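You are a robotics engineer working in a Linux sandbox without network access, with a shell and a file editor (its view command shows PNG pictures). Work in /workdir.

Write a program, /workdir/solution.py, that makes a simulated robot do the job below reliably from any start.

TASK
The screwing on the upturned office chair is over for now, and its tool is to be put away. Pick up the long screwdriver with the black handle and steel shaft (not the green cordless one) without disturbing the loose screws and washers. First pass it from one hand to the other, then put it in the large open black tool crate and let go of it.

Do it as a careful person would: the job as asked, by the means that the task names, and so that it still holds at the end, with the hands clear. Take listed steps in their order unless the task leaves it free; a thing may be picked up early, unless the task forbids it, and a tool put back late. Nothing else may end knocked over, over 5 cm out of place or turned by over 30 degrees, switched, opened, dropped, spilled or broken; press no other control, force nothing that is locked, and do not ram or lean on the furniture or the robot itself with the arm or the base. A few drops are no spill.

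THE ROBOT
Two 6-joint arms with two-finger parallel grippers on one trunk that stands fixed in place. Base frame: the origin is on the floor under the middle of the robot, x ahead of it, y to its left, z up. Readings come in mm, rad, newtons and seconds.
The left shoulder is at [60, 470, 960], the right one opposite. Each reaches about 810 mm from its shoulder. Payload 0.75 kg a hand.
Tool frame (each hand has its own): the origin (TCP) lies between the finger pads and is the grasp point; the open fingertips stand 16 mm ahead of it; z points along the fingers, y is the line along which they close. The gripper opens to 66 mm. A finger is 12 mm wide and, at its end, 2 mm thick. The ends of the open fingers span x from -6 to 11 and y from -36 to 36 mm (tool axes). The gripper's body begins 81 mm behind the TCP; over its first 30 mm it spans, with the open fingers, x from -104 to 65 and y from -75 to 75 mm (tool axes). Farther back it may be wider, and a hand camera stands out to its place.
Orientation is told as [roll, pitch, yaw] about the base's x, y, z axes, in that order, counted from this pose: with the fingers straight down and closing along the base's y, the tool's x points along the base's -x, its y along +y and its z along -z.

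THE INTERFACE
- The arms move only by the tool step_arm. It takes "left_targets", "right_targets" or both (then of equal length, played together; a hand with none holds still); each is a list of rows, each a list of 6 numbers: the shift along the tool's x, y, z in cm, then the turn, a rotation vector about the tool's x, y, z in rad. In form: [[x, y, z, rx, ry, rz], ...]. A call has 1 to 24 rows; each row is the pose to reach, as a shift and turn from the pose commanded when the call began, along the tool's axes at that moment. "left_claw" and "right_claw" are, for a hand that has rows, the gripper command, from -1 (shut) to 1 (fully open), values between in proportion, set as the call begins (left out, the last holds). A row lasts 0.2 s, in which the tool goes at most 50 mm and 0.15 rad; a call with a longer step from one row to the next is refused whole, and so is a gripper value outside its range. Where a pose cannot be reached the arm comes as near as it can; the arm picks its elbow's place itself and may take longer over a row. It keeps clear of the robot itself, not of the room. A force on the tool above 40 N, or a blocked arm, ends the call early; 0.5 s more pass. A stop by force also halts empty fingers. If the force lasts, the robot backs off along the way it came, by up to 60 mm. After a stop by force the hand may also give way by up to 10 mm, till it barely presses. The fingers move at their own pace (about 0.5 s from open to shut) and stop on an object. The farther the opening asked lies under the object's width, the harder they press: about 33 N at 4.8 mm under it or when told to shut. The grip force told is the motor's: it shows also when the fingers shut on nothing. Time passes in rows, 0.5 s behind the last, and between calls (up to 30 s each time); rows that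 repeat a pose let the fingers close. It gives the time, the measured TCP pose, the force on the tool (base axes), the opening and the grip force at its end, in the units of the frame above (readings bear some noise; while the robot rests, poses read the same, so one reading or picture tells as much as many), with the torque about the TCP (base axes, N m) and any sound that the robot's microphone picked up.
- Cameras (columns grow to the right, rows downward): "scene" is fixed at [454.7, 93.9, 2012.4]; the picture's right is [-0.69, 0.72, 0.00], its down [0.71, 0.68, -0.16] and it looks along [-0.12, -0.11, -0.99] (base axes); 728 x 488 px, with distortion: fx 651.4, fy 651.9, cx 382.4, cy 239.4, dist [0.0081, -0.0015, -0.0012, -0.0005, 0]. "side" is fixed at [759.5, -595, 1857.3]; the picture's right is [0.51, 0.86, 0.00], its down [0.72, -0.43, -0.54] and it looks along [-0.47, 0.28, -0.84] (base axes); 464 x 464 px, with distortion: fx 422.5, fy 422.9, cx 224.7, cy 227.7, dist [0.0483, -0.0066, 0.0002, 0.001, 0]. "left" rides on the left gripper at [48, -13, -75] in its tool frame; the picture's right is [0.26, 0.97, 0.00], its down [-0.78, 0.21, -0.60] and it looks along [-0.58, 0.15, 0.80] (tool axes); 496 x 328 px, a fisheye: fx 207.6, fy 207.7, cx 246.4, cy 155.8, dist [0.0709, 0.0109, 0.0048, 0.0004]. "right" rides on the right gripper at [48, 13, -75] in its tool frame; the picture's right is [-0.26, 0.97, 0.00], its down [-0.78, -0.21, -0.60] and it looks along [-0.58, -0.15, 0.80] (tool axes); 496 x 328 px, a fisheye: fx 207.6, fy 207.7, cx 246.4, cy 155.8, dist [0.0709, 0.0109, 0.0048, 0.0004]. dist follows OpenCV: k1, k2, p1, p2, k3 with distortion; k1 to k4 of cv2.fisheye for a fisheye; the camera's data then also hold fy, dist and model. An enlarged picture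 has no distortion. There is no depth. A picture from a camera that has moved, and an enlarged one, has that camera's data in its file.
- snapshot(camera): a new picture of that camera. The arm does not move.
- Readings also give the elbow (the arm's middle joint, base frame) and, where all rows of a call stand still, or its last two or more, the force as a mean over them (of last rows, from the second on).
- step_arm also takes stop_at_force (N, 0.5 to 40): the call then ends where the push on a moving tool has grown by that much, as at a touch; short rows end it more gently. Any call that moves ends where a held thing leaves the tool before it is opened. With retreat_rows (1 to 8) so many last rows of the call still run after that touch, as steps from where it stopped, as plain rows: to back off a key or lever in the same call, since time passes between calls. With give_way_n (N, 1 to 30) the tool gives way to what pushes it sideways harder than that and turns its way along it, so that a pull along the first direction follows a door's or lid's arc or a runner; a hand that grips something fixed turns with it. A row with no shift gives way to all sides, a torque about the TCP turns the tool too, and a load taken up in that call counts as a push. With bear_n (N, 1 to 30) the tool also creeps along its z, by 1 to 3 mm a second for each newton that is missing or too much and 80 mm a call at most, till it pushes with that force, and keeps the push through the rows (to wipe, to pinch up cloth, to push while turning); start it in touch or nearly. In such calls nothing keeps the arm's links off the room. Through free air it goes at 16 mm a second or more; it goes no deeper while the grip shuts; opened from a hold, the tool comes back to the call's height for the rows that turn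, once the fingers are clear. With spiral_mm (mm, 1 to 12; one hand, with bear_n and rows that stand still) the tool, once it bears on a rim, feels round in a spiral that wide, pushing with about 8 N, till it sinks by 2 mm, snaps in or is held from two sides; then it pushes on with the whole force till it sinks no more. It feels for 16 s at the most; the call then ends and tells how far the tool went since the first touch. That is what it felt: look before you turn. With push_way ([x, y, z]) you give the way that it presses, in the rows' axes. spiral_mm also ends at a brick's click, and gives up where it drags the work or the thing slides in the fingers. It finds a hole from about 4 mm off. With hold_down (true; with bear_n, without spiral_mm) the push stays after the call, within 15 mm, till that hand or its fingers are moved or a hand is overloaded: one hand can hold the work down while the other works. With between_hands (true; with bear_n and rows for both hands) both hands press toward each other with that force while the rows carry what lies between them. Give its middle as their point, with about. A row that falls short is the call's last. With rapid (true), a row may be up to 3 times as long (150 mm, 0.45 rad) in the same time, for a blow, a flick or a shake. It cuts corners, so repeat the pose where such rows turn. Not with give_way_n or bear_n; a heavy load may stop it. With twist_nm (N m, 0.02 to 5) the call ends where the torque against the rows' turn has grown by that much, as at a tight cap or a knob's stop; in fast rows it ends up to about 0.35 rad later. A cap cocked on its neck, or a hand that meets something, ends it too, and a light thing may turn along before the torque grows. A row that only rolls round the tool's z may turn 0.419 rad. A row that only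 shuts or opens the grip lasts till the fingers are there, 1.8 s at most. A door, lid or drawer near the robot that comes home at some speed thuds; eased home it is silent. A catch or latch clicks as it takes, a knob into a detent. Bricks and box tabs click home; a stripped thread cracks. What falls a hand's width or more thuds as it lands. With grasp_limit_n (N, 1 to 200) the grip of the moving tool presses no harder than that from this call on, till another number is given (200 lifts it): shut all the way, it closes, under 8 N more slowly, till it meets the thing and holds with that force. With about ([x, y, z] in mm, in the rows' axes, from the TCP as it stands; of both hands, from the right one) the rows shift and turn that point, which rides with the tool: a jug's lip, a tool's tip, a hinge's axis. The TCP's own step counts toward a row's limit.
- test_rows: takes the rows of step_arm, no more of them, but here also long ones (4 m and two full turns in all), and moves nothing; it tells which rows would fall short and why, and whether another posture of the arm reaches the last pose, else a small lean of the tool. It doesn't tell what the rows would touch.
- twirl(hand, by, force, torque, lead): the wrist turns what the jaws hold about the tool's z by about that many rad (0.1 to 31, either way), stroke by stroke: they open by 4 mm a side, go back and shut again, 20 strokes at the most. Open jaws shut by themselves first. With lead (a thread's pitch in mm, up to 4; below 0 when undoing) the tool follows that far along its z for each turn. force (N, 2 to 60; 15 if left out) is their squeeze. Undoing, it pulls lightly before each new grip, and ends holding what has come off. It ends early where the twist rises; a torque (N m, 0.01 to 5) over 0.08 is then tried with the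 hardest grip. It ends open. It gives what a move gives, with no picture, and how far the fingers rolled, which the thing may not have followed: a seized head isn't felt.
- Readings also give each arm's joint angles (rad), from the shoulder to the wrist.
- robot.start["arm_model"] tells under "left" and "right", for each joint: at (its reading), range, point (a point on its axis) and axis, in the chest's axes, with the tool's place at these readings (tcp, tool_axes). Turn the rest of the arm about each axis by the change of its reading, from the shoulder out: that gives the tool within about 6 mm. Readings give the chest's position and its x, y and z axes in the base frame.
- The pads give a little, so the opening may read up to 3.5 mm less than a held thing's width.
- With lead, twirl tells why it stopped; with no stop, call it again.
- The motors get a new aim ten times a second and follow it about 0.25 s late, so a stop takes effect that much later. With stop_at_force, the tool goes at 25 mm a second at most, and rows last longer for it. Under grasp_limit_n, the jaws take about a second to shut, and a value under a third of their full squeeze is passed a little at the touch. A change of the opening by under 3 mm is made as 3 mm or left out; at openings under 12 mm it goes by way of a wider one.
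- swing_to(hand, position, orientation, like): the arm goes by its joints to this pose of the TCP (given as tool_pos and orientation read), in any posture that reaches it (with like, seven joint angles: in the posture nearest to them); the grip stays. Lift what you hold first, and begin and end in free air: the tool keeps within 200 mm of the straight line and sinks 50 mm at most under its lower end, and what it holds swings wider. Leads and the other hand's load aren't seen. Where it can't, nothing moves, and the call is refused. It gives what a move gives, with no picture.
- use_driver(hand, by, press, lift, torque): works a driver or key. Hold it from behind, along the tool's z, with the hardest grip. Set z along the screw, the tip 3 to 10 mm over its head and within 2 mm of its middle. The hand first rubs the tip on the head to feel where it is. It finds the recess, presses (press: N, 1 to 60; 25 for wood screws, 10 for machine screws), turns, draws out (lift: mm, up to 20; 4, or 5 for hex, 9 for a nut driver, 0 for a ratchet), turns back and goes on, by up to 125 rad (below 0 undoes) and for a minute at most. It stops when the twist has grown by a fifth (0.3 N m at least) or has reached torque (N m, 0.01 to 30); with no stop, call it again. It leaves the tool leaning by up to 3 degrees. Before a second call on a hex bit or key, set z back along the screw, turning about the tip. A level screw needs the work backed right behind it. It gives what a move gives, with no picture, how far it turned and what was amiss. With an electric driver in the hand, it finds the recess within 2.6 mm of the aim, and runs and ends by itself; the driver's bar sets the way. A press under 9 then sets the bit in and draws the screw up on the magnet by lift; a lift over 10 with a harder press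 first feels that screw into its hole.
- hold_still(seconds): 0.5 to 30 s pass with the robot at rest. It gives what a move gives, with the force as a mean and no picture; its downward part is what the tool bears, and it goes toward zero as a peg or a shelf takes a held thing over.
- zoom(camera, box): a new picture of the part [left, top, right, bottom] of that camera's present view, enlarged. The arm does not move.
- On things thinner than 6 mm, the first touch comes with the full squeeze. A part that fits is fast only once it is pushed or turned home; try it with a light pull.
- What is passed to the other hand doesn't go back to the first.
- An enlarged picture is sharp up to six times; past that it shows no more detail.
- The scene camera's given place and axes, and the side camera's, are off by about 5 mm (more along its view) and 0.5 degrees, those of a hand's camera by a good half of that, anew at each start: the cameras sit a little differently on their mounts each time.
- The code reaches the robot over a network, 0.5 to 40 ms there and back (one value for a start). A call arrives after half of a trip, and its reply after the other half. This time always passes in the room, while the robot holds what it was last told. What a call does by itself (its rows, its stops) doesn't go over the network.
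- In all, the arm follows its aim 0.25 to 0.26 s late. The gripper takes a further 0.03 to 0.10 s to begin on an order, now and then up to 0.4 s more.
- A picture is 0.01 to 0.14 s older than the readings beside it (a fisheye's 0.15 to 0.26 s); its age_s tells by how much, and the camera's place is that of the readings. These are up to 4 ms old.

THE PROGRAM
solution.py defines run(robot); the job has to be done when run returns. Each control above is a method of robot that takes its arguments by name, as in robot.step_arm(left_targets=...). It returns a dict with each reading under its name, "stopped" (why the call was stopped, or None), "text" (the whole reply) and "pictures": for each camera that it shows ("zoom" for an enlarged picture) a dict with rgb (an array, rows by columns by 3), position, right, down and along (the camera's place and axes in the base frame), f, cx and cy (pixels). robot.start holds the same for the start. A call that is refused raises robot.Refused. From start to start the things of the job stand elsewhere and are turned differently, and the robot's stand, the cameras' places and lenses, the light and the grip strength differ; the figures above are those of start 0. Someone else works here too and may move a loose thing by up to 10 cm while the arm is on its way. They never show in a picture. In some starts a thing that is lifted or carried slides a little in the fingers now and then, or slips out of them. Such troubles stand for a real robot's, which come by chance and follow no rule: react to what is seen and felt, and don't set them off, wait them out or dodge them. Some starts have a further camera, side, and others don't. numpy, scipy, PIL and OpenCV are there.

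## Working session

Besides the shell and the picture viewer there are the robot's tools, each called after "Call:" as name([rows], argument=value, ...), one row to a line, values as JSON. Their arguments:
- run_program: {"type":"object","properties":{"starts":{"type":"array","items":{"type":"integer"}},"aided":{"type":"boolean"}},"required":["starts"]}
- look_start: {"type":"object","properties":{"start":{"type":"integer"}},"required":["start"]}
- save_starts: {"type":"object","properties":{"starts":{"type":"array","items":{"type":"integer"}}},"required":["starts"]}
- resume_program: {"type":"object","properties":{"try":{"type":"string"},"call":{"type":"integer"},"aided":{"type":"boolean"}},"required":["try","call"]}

Start 0 reads:
time_s: 0.0
left_tool_pos: [271.6, 102.2, 1079.5]
left_orientation: [0.01, 0.005, -0.002]
left_wrist_force: [-0.3, 0.3, -0.5]
left_moment: [0.06, 0.0, -0.01]
left_width: 65.9
left_grasp_force: 0.0
left_joint angles: [1.049, 0.243, 0.0, 1.187, 0.0, 1.724, 1.047]
left_elbow: [124.9, 356.9, 1236.9]
right_tool_pos: [306.1, -741.5, 1075.9]
right_orientation: [0.025, 0.021, 0.0]
right_wrist_force: [-0.7, 0.1, -0.7]
right_moment: [0.01, 0.03, -0.02]
right_width: 65.9
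right_grasp_force: 0.1
right_joint angles: [-0.834, 0.047, 0.0, 1.461, 0.0, 1.667, -0.836]
right_elbow: [109.1, -525.1, 1256.9]
chest position: [0.0, -0.0, 960.0]
chest axes: [[1.0, -0.0002, 0.0], [0.0002, 1.0, 0.0], [0.0, 0.0, 1.0]]
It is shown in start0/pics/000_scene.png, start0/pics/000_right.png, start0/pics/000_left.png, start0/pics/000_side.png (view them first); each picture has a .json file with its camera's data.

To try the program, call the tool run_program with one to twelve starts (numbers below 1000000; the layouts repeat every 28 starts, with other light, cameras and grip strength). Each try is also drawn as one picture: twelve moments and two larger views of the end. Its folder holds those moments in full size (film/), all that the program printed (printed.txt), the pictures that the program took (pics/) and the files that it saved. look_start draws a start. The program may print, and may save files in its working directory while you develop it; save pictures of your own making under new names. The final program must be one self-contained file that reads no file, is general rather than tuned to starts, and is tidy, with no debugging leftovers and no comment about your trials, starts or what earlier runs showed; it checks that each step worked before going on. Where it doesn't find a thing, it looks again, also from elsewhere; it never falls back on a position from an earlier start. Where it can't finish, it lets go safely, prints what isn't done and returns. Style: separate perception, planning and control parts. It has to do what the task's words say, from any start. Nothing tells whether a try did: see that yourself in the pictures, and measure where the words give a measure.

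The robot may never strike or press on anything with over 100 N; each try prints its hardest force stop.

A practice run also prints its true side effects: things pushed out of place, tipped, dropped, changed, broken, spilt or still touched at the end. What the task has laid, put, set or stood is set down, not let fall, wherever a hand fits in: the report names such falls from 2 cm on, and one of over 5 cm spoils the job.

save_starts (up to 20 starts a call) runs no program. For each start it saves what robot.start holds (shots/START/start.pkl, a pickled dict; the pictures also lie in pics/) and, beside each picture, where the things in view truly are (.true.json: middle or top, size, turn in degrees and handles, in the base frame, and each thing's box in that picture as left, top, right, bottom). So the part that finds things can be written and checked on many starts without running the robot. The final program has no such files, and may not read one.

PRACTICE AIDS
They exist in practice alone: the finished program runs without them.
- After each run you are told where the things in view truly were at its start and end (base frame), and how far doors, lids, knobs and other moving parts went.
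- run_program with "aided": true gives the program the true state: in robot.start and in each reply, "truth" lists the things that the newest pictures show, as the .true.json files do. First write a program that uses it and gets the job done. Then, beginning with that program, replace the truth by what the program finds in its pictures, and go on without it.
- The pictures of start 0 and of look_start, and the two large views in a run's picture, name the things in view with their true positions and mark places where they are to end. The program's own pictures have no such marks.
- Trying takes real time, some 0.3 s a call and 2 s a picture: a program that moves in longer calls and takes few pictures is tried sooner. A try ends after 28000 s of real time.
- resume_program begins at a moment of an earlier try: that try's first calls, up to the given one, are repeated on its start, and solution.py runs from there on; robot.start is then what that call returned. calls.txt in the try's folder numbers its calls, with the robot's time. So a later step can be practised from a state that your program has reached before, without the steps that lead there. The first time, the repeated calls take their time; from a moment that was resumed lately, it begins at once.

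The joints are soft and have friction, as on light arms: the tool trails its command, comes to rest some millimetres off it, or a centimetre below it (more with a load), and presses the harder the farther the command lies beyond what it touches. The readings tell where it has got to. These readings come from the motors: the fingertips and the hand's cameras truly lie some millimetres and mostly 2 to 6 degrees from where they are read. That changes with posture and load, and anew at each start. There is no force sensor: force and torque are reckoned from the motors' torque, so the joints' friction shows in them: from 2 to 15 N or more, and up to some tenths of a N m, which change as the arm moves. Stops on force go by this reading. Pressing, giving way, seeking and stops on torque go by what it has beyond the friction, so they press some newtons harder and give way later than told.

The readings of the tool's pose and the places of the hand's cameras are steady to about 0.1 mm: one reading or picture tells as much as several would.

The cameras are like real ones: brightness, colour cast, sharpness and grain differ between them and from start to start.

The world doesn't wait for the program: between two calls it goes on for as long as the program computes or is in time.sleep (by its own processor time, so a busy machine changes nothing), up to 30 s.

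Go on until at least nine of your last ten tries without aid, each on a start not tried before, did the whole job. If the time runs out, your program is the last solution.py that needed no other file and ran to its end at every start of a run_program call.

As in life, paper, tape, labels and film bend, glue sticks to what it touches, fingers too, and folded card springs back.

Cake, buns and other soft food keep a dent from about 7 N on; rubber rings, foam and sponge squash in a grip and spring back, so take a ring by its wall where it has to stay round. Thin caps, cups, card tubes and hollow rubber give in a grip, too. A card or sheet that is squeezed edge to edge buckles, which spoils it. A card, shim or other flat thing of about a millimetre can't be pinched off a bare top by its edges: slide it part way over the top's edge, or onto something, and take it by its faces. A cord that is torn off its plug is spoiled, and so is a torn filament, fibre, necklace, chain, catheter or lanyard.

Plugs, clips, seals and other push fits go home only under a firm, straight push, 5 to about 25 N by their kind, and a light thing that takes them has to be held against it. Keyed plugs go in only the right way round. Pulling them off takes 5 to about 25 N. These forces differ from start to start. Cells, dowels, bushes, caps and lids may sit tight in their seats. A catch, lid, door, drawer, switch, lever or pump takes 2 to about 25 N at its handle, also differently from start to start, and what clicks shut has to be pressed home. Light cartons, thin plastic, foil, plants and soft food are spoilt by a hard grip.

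```bash
cd /workdir; ls -laR . | head -50; cat start0/pics/*.json; nproc; free -g; python3 -c "import cv2, scipy, numpy; print(cv2.__version__, scipy.__version__, numpy.__version__)"; pip list 2>/dev/null
```

```text
.:
total 16
drwxr-xr-x  4 agent agent 4096 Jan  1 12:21 .
drwxr-xr-x 22 root  root  4096 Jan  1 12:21 ..
drwxr-xr-x  2 agent agent 4096 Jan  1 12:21 pics
drwxr-xr-x  3 agent agent 4096 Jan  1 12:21 start0

./pics:
total 8
drwxr-xr-x 2 agent agent 4096 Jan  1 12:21 .
drwxr-xr-x 4 agent agent 4096 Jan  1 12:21 ..

./start0:
total 12
drwxr-xr-x 3 agent agent 4096 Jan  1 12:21 .
drwxr-xr-x 4 agent agent 4096 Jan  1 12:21 ..
drwxr-xr-x 2 agent agent 4096 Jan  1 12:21 pics

./start0/pics:
total 1296
drwxr-xr-x 2 agent agent   4096 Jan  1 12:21 .
drwxr-xr-x 3 agent agent   4096 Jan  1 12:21 ..
-rw-r--r-- 1 agent agent    269 Jan  1  1970 000_left.json
-rw-r--r-- 1 agent agent 240527 Jan  1  1970 000_left.png
-rw-r--r-- 1 agent agent    273 Jan  1  1970 000_right.json
-rw-r--r-- 1 agent agent 198436 Jan  1  1970 000_right.png
-rw-r--r-- 1 agent agent    273 Jan  1  1970 000_scene.json
-rw-r--r-- 1 agent agent 544193 Jan  1  1970 000_scene.png
-rw-r--r-- 1 agent agent    272 Jan  1  1970 000_side.json
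-rw-r--r-- 1 agent agent 311598 Jan  1  1970 000_side.png
{"position": [223.1, 88.1, 1154.4], "right": [-0.2552, 0.9668, 0.0119], "down": [0.7796, 0.1985, 0.594], "along": [0.5718, 0.1608, -0.8045], "f": 207.6, "cx": 246.4, "cy": 155.8, "fy": 207.7, "dist": [0.0709, 0.0109, 0.0048, 0.0004], "model": "fisheye", "age_s": 0.252}{"position": [259.9, -731.6, 1151.0], "right": [0.2563, 0.9665, 0.0185], "down": [0.7883, -0.2201, 0.5746], "along": [0.5594, -0.1327, -0.8182], "f": 207.6, "cx": 246.4, "cy": 155.8, "fy": 207.7, "dist": [0.0709, 0.0109, 0.0048, 0.0004], "model": "fisheye", "age_s": 0.221}{"position": [454.7, 93.9, 2012.4], "right": [-0.6919, 0.722, 0.0], "down": [0.7128, 0.683, -0.1597], "along": [-0.1153, -0.1105, -0.9872], "f": 651.4, "cx": 382.4, "cy": 239.4, "fy": 651.9, "dist": [0.0081, -0.0015, -0.0012, -0.0005, 0], "model": "radial", "age_s": 0.028}{"position": [759.5, -595.0, 1857.3], "right": [0.5094, 0.8605, 0.0], "down": [0.7234, -0.4282, -0.5415], "along": [-0.466, 0.2759, -0.8407], "f": 422.5, "cx": 224.7, "cy": 227.7, "fy": 422.9, "dist": [0.0483, -0.0066, 0.0002, 0.001, 0], "model": "radial", "age_s": 0.048}2
               total        used        free      shared  buff/cache   available
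Mem:               3           0           3           0           0           3
Swap:              0           0           0
4.12.0 1.16.1 2.3.5
```

View /workdir/start0/pics/000_scene.png

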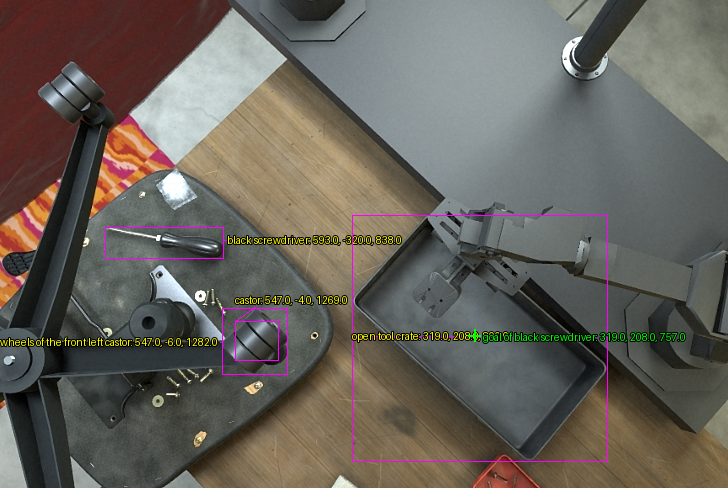

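View /workdir/start0/pics/000_side.png

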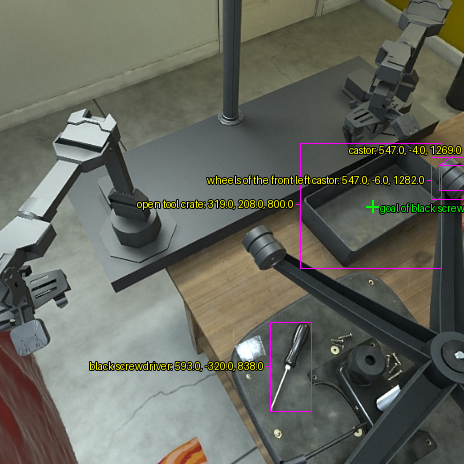

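View /workdir/start0/pics/000_left.png

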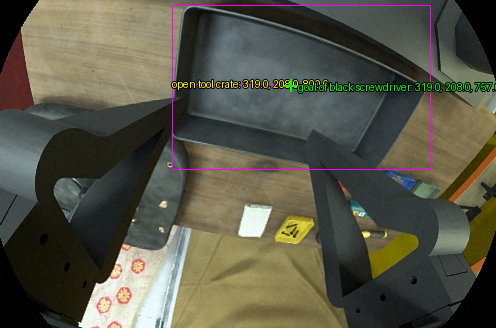

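View /workdir/start0/pics/000_right.png

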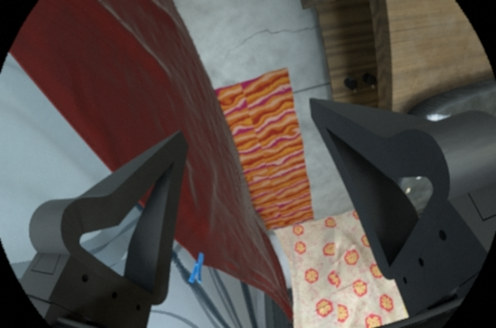

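Call:
save_starts(starts=[0,1,2,3,4,5,6,7,8,9,10,11,12,13,14,15,16,17,18,19])

```text
shots/0: start.pkl, pics/000_scene.true.json, pics/000_right.true.json, pics/000_left.true.json, pics/000_side.true.json
shots/1: start.pkl, pics/000_scene.true.json, pics/000_right.true.json, pics/000_left.true.json, pics/000_side.true.json
shots/2: start.pkl, pics/000_scene.true.json, pics/000_right.true.json, pics/000_left.true.json, pics/000_side.true.json
shots/3: start.pkl, pics/000_scene.true.json, pics/000_right.true.json, pics/000_left.true.json, pics/000_side.true.json
shots/4: start.pkl, pics/000_scene.true.json, pics/000_right.true.json, pics/000_left.true.json, pics/000_side.true.json
shots/5: start.pkl, pics/000_scene.true.json, pics/000_right.true.json, pics/000_left.true.json, pics/000_side.true.json
shots/6: start.pkl, pics/000_scene.true.json, pics/000_right.true.json, pics/000_left.true.json, pics/000_side.true.json
shots/7: start.pkl, pics/000_scene.true.json, pics/000_right.true.json, pics/000_left.true.json, pics/000_side.true.json
shots/8: start.pkl, pics/000_scene.true.json, pics/000_right.true.json, pics/000_left.true.json, pics/000_side.true.json
shots/9: start.pkl, pics/000_scene.true.json, pics/000_right.true.json, pics/000_left.true.json, pics/000_side.true.json
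shots/10: start.pkl, pics/000_scene.true.json, pics/000_right.true.json, pics/000_left.true.json, pics/000_side.true.json
shots/11: start.pkl, pics/000_scene.true.json, pics/000_right.true.json, pics/000_left.true.json, pics/000_side.true.json
shots/12: start.pkl, pics/000_scene.true.json, pics/000_right.true.json, pics/000_left.true.json, pics/000_side.true.json
shots/13: start.pkl, pics/000_scene.true.json, pics/000_right.true.json, pics/000_left.true.json, pics/000_side.true.json
shots/14: start.pkl, pics/000_scene.true.json, pics/000_right.true.json, pics/000_left.true.json, pics/000_side.true.json
shots/15: start.pkl, pics/000_scene.true.json, pics/000_right.true.json, pics/000_left.true.json, pics/000_side.true.json
shots/16: start.pkl, pics/000_scene.true.json, pics/000_right.true.json, pics/000_left.true.json, pics/000_side.true.json
shots/17: start.pkl, pics/000_scene.true.json, pics/000_right.true.json, pics/000_left.true.json, pics/000_side.true.json
shots/18: start.pkl, pics/000_scene.true.json, pics/000_right.true.json, pics/000_left.true.json, pics/000_side.true.json
shots/19: start.pkl, pics/000_scene.true.json, pics/000_right.true.json, pics/000_left.true.json, pics/000_side.true.json
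```

Call:
save_starts(starts=[20,21,22,23,24,25,26,27,28,29,30,31,32,33,34,35,36,37,38,39])

```text
shots/20: start.pkl, pics/000_scene.true.json, pics/000_right.true.json, pics/000_left.true.json, pics/000_side.true.json
shots/21: start.pkl, pics/000_scene.true.json, pics/000_right.true.json, pics/000_left.true.json, pics/000_side.true.json
shots/22: start.pkl, pics/000_scene.true.json, pics/000_right.true.json, pics/000_left.true.json, pics/000_side.true.json
shots/23: start.pkl, pics/000_scene.true.json, pics/000_right.true.json, pics/000_left.true.json, pics/000_side.true.json
shots/24: start.pkl, pics/000_scene.true.json, pics/000_right.true.json, pics/000_left.true.json, pics/000_side.true.json
shots/25: start.pkl, pics/000_scene.true.json, pics/000_right.true.json, pics/000_left.true.json, pics/000_side.true.json
shots/26: start.pkl, pics/000_scene.true.json, pics/000_right.true.json, pics/000_left.true.json, pics/000_side.true.json
shots/27: start.pkl, pics/000_scene.true.json, pics/000_right.true.json, pics/000_left.true.json, pics/000_side.true.json
shots/28: start.pkl, pics/000_scene.true.json, pics/000_right.true.json, pics/000_left.true.json, pics/000_side.true.json
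shots/29: start.pkl, pics/000_scene.true.json, pics/000_right.true.json, pics/000_left.true.json, pics/000_side.true.json
shots/30: start.pkl, pics/000_scene.true.json, pics/000_right.true.json, pics/000_left.true.json, pics/000_side.true.json
shots/31: start.pkl, pics/000_scene.true.json, pics/000_right.true.json, pics/000_left.true.json, pics/000_side.true.json
shots/32: start.pkl, pics/000_scene.true.json, pics/000_right.true.json, pics/000_left.true.json, pics/000_side.true.json
shots/33: start.pkl, pics/000_scene.true.json, pics/000_right.true.json, pics/000_left.true.json, pics/000_side.true.json
shots/34: start.pkl, pics/000_scene.true.json, pics/000_right.true.json, pics/000_left.true.json, pics/000_side.true.json
shots/35: start.pkl, pics/000_scene.true.json, pics/000_right.true.json, pics/000_left.true.json, pics/000_side.true.json
shots/36: start.pkl, pics/000_scene.true.json, pics/000_right.true.json, pics/000_left.true.json, pics/000_side.true.json
shots/37: start.pkl, pics/000_scene.true.json, pics/000_right.true.json, pics/000_left.true.json, pics/000_side.true.json
shots/38: start.pkl, pics/000_scene.true.json, pics/000_right.true.json, pics/000_left.true.json, pics/000_side.true.json
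shots/39: start.pkl, pics/000_scene.true.json, pics/000_right.true.json, pics/000_left.true.json, pics/000_side.true.json
```

```bash
cd /workdir; ls shots/0 shots/0/pics; for c in scene side left right; do cat shots/0/pics/000_$c.true.json; echo; done; python3 -c "
import pickle, pprint
d=pickle.load(open('shots/0/start.pkl','rb'))
for k,v in d.items():
    if k=='pictures':
        for c,p in v.items(): print(c,{a:(b if a!='rgb' else b.shape) for a,b in p.items()})
    else: print(k, ':', v)
"
```

```text
shots/0:
pics
start.pkl

shots/0/pics:
000_left.json
000_left.png
000_left.true.json
000_right.json
000_right.png
000_right.true.json
000_scene.json
000_scene.png
000_scene.true.json
000_side.json
000_side.png
000_side.true.json
{"time_s": 0.0, "things": [{"name": "black screwdriver", "centre": [593.0, -320.0, 838.0], "size": [36.0, 32.0, 222.0], "yaw": -147.0, "tilt": 88, "foot_top_z": [818.0, 858.0], "handles": [[558.0, -267.0, 840.0]], "box": [105, 227, 223, 258]}, {"name": "open tool crate", "centre": [319.0, 208.0, 800.0], "size": [420.0, 220.0, 100.0], "yaw": 92.0, "tilt": 0, "foot_top_z": [750.0, 850.0], "box": [352, 215, 607, 461]}, {"name": "castor", "centre": [547.0, -4.0, 1269.0], "size": [50.0, 18.0, 73.0], "yaw": -90.0, "tilt": 0, "foot_top_z": [1232.0, 1305.0], "box": [235, 321, 278, 360]}, {"name": "wheels of the front left castor", "centre": [547.0, -6.0, 1282.0], "moves": "turns", "axis": [1.0, 0.0, 0.0], "pivot": [547.0, -6.0, 1282.0], "now": -0.0, "shut_open": [0.0, 360.0], "box": [222, 308, 287, 374]}]}
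{"time_s": 0.0, "things": [{"name": "black screwdriver", "centre": [593.0, -320.0, 838.0], "size": [36.0, 32.0, 222.0], "yaw": -147.0, "tilt": 88, "foot_top_z": [818.0, 858.0], "handles": [[558.0, -267.0, 840.0]], "box": [270, 322, 311, 411]}, {"name": "open tool crate", "centre": [319.0, 208.0, 800.0], "size": [420.0, 220.0, 100.0], "yaw": 92.0, "tilt": 0, "foot_top_z": [750.0, 850.0], "box": [300, 143, 441, 268]}, {"name": "castor", "centre": [547.0, -4.0, 1269.0], "size": [50.0, 18.0, 73.0], "yaw": -90.0, "tilt": 0, "foot_top_z": [1232.0, 1305.0], "box": [439, 165, 466, 190]}, {"name": "wheels of the front left castor", "centre": [547.0, -6.0, 1282.0], "moves": "turns", "axis": [1.0, 0.0, 0.0], "pivot": [547.0, -6.0, 1282.0], "now": -0.0, "shut_open": [0.0, 360.0], "box": [431, 157, 466, 199]}]}
{"time_s": 0.0, "things": [{"name": "black screwdriver", "centre": [593.0, -320.0, 838.0], "size": [36.0, 32.0, 222.0], "yaw": -147.0, "tilt": 88, "foot_top_z": [818.0, 858.0], "handles": [[558.0, -267.0, 840.0]]}, {"name": "open tool crate", "centre": [319.0, 208.0, 800.0], "size": [420.0, 220.0, 100.0], "yaw": 92.0, "tilt": 0, "foot_top_z": [750.0, 850.0], "box": [172, 5, 430, 169]}, {"name": "castor", "centre": [547.0, -4.0, 1269.0], "size": [50.0, 18.0, 73.0], "yaw": -90.0, "tilt": 0, "foot_top_z": [1232.0, 1305.0]}, {"name": "wheels of the front left castor", "centre": [547.0, -6.0, 1282.0], "moves": "turns", "axis": [1.0, 0.0, 0.0], "pivot": [547.0, -6.0, 1282.0], "now": -0.0, "shut_open": [0.0, 360.0]}]}
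{"time_s": 0.0, "things": [{"name": "black screwdriver", "centre": [593.0, -320.0, 838.0], "size": [36.0, 32.0, 222.0], "yaw": -147.0, "tilt": 88, "foot_top_z": [818.0, 858.0], "handles": [[558.0, -267.0, 840.0]]}, {"name": "open tool crate", "centre": [319.0, 208.0, 800.0], "size": [420.0, 220.0, 100.0], "yaw": 92.0, "tilt": 0, "foot_top_z": [750.0, 850.0]}, {"name": "castor", "centre": [547.0, -4.0, 1269.0], "size": [50.0, 18.0, 73.0], "yaw": -90.0, "tilt": 0, "foot_top_z": [1232.0, 1305.0]}, {"name": "wheels of the front left castor", "centre": [547.0, -6.0, 1282.0], "moves": "turns", "axis": [1.0, 0.0, 0.0], "pivot": [547.0, -6.0, 1282.0], "now": -0.0, "shut_open": [0.0, 360.0]}]}
stopped : None
text : time_s: 0.0
left_tool_pos: [271.6, 102.2, 1079.5]
left_orientation: [0.01, 0.005, -0.002]
left_wrist_force: [-0.3, 0.3, -0.5]
left_moment: [0.06, 0.0, -0.01]
left_width: 65.9
left_grasp_force: 0.0
left_joint angles: [1.049, 0.243, 0.0, 1.187, 0.0, 1.724, 1.047]
left_elbow: [124.9, 356.9, 1236.9]
right_tool_pos: [306.1, -741.5, 1075.9]
right_orientation: [0.025, 0.021, 0.0]
right_wrist_force: [-0.7, 0.1, -0.7]
right_moment: [0.01, 0.03, -0.02]
right_width: 65.9
right_grasp_force: 0.1
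right_joint angles: [-0.834, 0.047, 0.0, 1.461, 0.0, 1.667, -0.836]
right_elbow: [109.1, -525.1, 1256.9]
chest position: [0.0, -0.0, 960.0]
chest axes: [[1.0, -0.0002, 0.0], [0.0002, 1.0, 0.0], [0.0, 0.0, 1.0]]
time_s : 0.0
left_tool_pos : [271.6, 102.2, 1079.5]
left_orientation : [0.01, 0.005, -0.002]
left_wrist_force : [-0.3, 0.3, -0.5]
left_moment : [0.06, 0.0, -0.01]
left_width : 65.9
left_grasp_force : 0.0
left_joint angles : [1.049, 0.243, 0.0, 1.187, 0.0, 1.724, 1.047]
left_elbow : [124.9, 356.9, 1236.9]
right_tool_pos : [306.1, -741.5, 1075.9]
right_orientation : [0.025, 0.021, 0.0]
right_wrist_force : [-0.7, 0.1, -0.7]
right_moment : [0.01, 0.03, -0.02]
right_width : 65.9
right_grasp_force : 0.1
right_joint angles : [-0.834, 0.047, 0.0, 1.461, 0.0, 1.667, -0.836]
right_elbow : [109.1, -525.1, 1256.9]
chest position : [0.0, -0.0, 960.0]
chest axes : [[1.0, -0.0002, 0.0], [0.0002, 1.0, 0.0], [0.0, 0.0, 1.0]]
scene {'position': array([ 454.7,   93.9, 2012.4]), 'right': array([-0.6919,  0.722 ,  0.    ]), 'down': array([ 0.7128,  0.683 , -0.1597]), 'along': array([-0.1153, -0.1105, -0.9872]), 'f': 651.4, 'cx': 382.4, 'cy': 239.4, 'fy': 651.9, 'dist': array([ 0.0081, -0.0015, -0.0012, -0.0005,  0.    ]), 'model': 'radial', 'age_s': 0.028, 'rgb': (488, 728, 3)}
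right {'position': array([ 259.9, -731.6, 1151. ]), 'right': array([0.2563, 0.9665, 0.0185]), 'down': array([ 0.7883, -0.2201,  0.5746]), 'along': array([ 0.5594, -0.1327, -0.8182]), 'f': 207.6, 'cx': 246.4, 'cy': 155.8, 'fy': 207.7, 'dist': array([0.0709, 0.0109, 0.0048, 0.0004]), 'model': 'fisheye', 'age_s': 0.221, 'rgb': (328, 496, 3)}
left {'position': array([ 223.1,   88.1, 1154.4]), 'right': array([-0.2552,  0.9668,  0.0119]), 'down': array([0.7796, 0.1985, 0.594 ]), 'along': array([ 0.5718,  0.1608, -0.8045]), 'f': 207.6, 'cx': 246.4, 'cy': 155.8, 'fy': 207.7, 'dist': array([0.0709, 0.0109, 0.0048, 0.0004]), 'model': 'fisheye', 'age_s': 0.252, 'rgb': (328, 496, 3)}
side {'position': array([ 759.5, -595. , 1857.3]), 'right': array([0.5094, 0.8605, 0.    ]), 'down': array([ 0.7234, -0.4282, -0.5415]), 'along': array([-0.466 ,  0.2759, -0.8407]), 'f': 422.5, 'cx': 224.7, 'cy': 227.7, 'fy': 422.9, 'dist': array([ 0.0483, -0.0066,  0.0002,  0.001 ,  0.    ]), 'model': 'radial', 'age_s': 0.048, 'rgb': (464, 464, 3)}
arm_model : {'left': {'at': [1.04877, 0.24278, 0.0, 1.18647, 0.0, 1.72508, 1.04685], 'range': [[-3.05433, 3.05433], [-1.81514, 1.22173], [0.0, 0.0], [0.03491, 3.10669], [-3.05433, 3.05433], [-1.8326, 2.19911], [-3.05433, 3.05433]], 'point': [[60.0, 470.0, -48.1], [60.0, 470.0, 0.0], [60.0, 470.0, 0.0], [124.8, 357.4, 276.9], [223.5, 185.8, 305.1], [272.9, 100.0, 319.2], [272.2, 101.1, 214.5]], 'axis': [[0.0, 0.0, -1.0], [0.8668, 0.4987, 0.0], [0.0, 0.0, 0.0], [0.8668, 0.4987, 0.0], [-0.4937, 0.8581, -0.1411], [0.8668, 0.4987, -0.0001], [0.0064, -0.011, 0.9999]], 'slides': [False, False, False, False, False, False, False], 'tcp': [271.7, 102.2, 119.5], 'tool_axes': [[-1.0, 0.001, 0.0056], [0.0011, 0.9999, 0.011], [-0.0056, 0.011, -0.9999]]}, 'right': {'at': [-0.83479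, 0.04712, 0.0, 1.46136, 0.00087, 1.66609, -0.83531], 'range': [[-3.05433, 3.05433], [-1.81514, 1.22173], [0.0, 0.0], [0.03491, 3.10669], [-3.05433, 3.05433], [-1.8326, 2.19911], [-3.05433, 3.05433]], 'point': [[60.0, -470.0, -48.0], [60.0, -470.0, 0.0], [60.0, -470.0, 0.0], [109.4, -524.5, 296.9], [243.4, -672.5, 309.3], [310.4, -746.4, 315.5], [308.2, -743.8, 210.9]], 'axis': [[0.0, 0.0, 1.0], [0.7411, 0.6714, 0.0], [0.0, 0.0, 0.0], [0.7411, 0.6714, 0.0], [0.6701, -0.7397, 0.0622], [0.7411, 0.6714, 0.0008], [-0.0215, 0.025, -0.9995]], 'slides': [False, False, False, False, False, False, False], 'tcp': [306.2, -741.5, 115.9], 'tool_axes': [[-0.9998, -0.0001, 0.0207], [0.0004, 0.9997, 0.025], [-0.0207, 0.025, -0.9995]]}}
```

```bash
cd /workdir; mkdir -p dev; cat > dev/mont.py <<'E'
import cv2, numpy as np, sys
def montage(ims, cols, w=None):
    if w: ims=[cv2.resize(i,(w,int(i.shape[0]*w/i.shape[1])),interpolation=cv2.INTER_AREA if w<i.shape[1] else cv2.INTER_CUBIC) for i in ims]
    H=max(i.shape[0] for i in ims); W=max(i.shape[1] for i in ims)
    rows=(len(ims)+cols-1)//cols
    out=np.zeros((rows*H,cols*W,3),np.uint8)
    for k,i in enumerate(ims):
        out[k//cols*H:k//cols*H+i.shape[0],k%cols*W:k%cols*W+i.shape[1]]=i
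    return out
E
python3 - <<'E'
import sys; sys.path.insert(0,'dev')
from mont import *
for g in range(0,28,7):
    pass
for n,g in enumerate([range(0,9),range(9,18),range(18,28)]):
    ims=[]
    for s in g:
        i=cv2.imread(f'shots/{s}/pics/000_scene.png'); cv2.putText(i,str(s),(10,30),0,1,(0,255,255),2); ims.append(i)
    cv2.imwrite(f'dev/m{n}.png',montage(ims,3,600))
E
```

```text
(no output)
```

View /workdir/dev/m0.png

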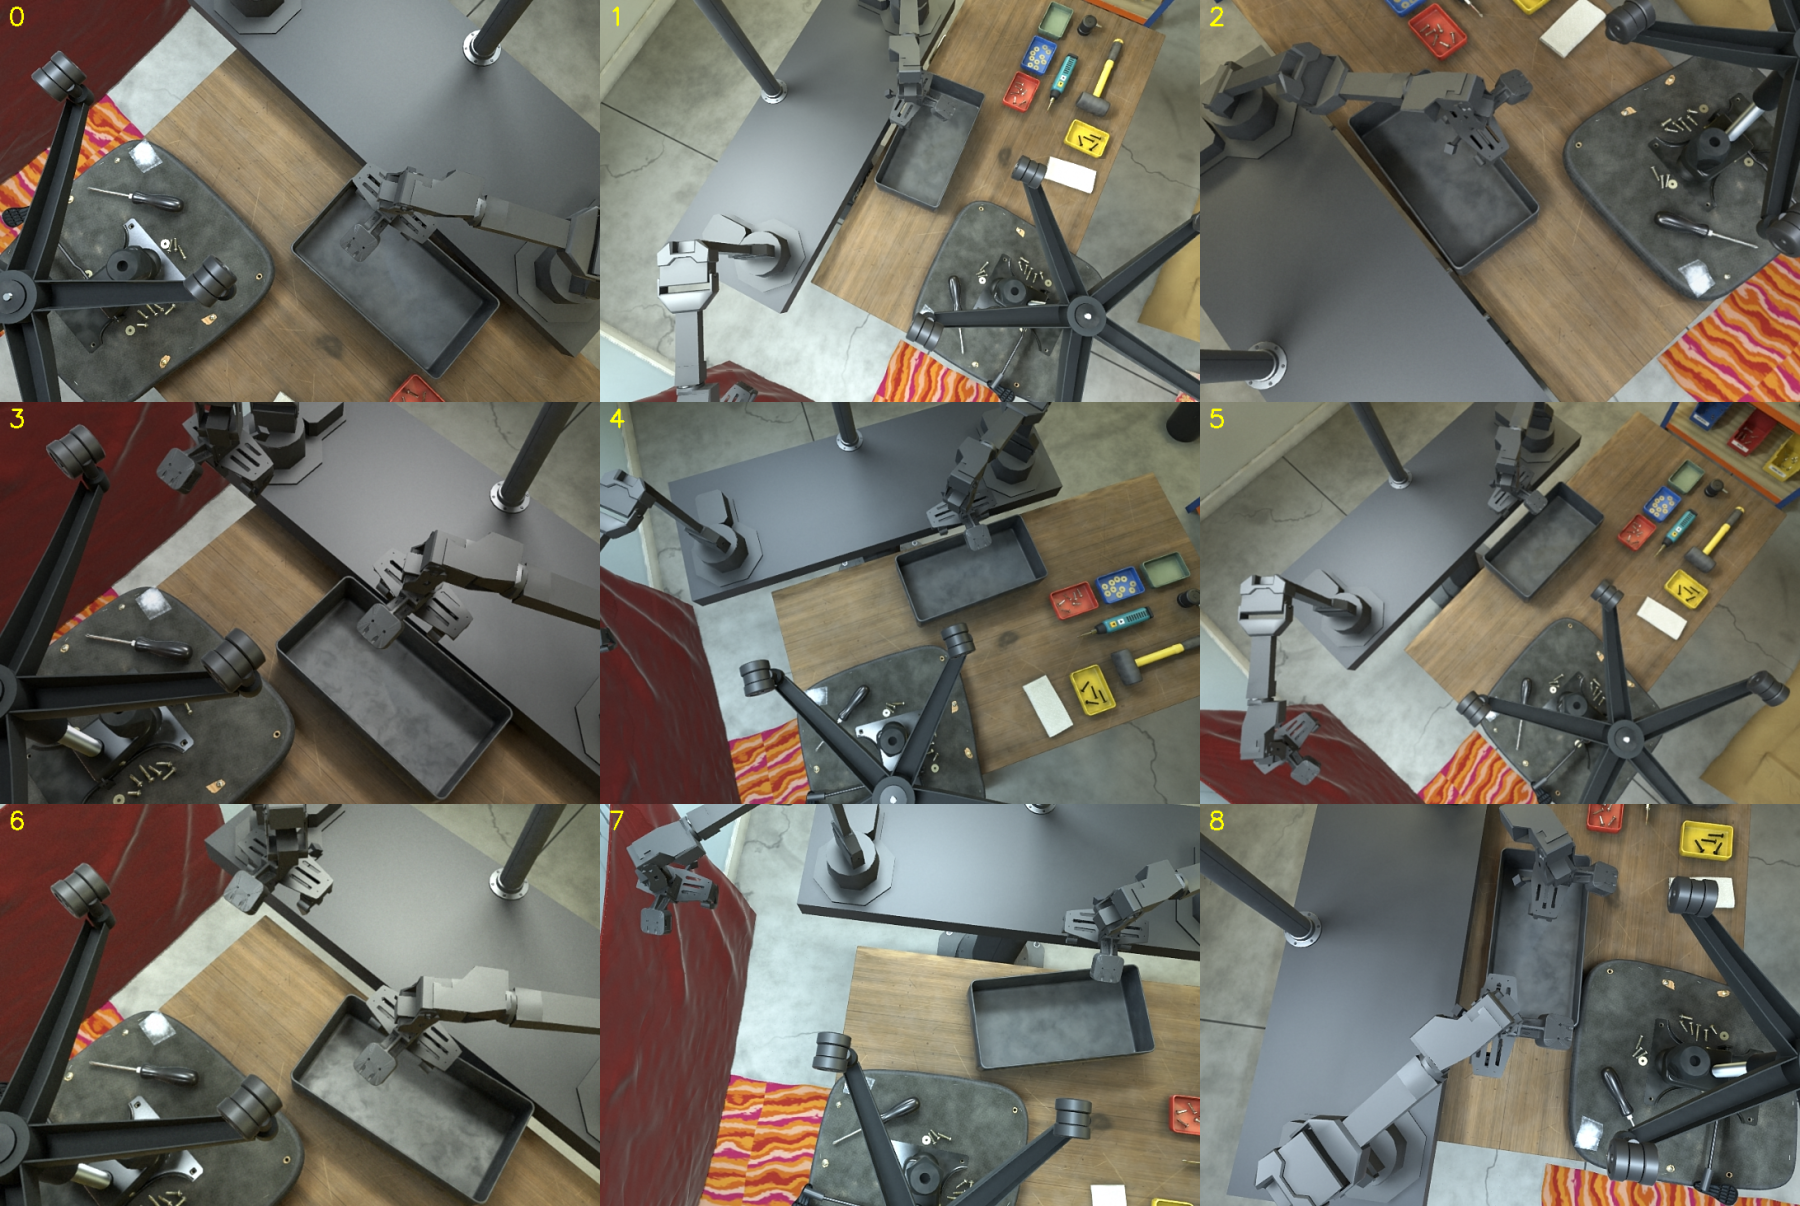

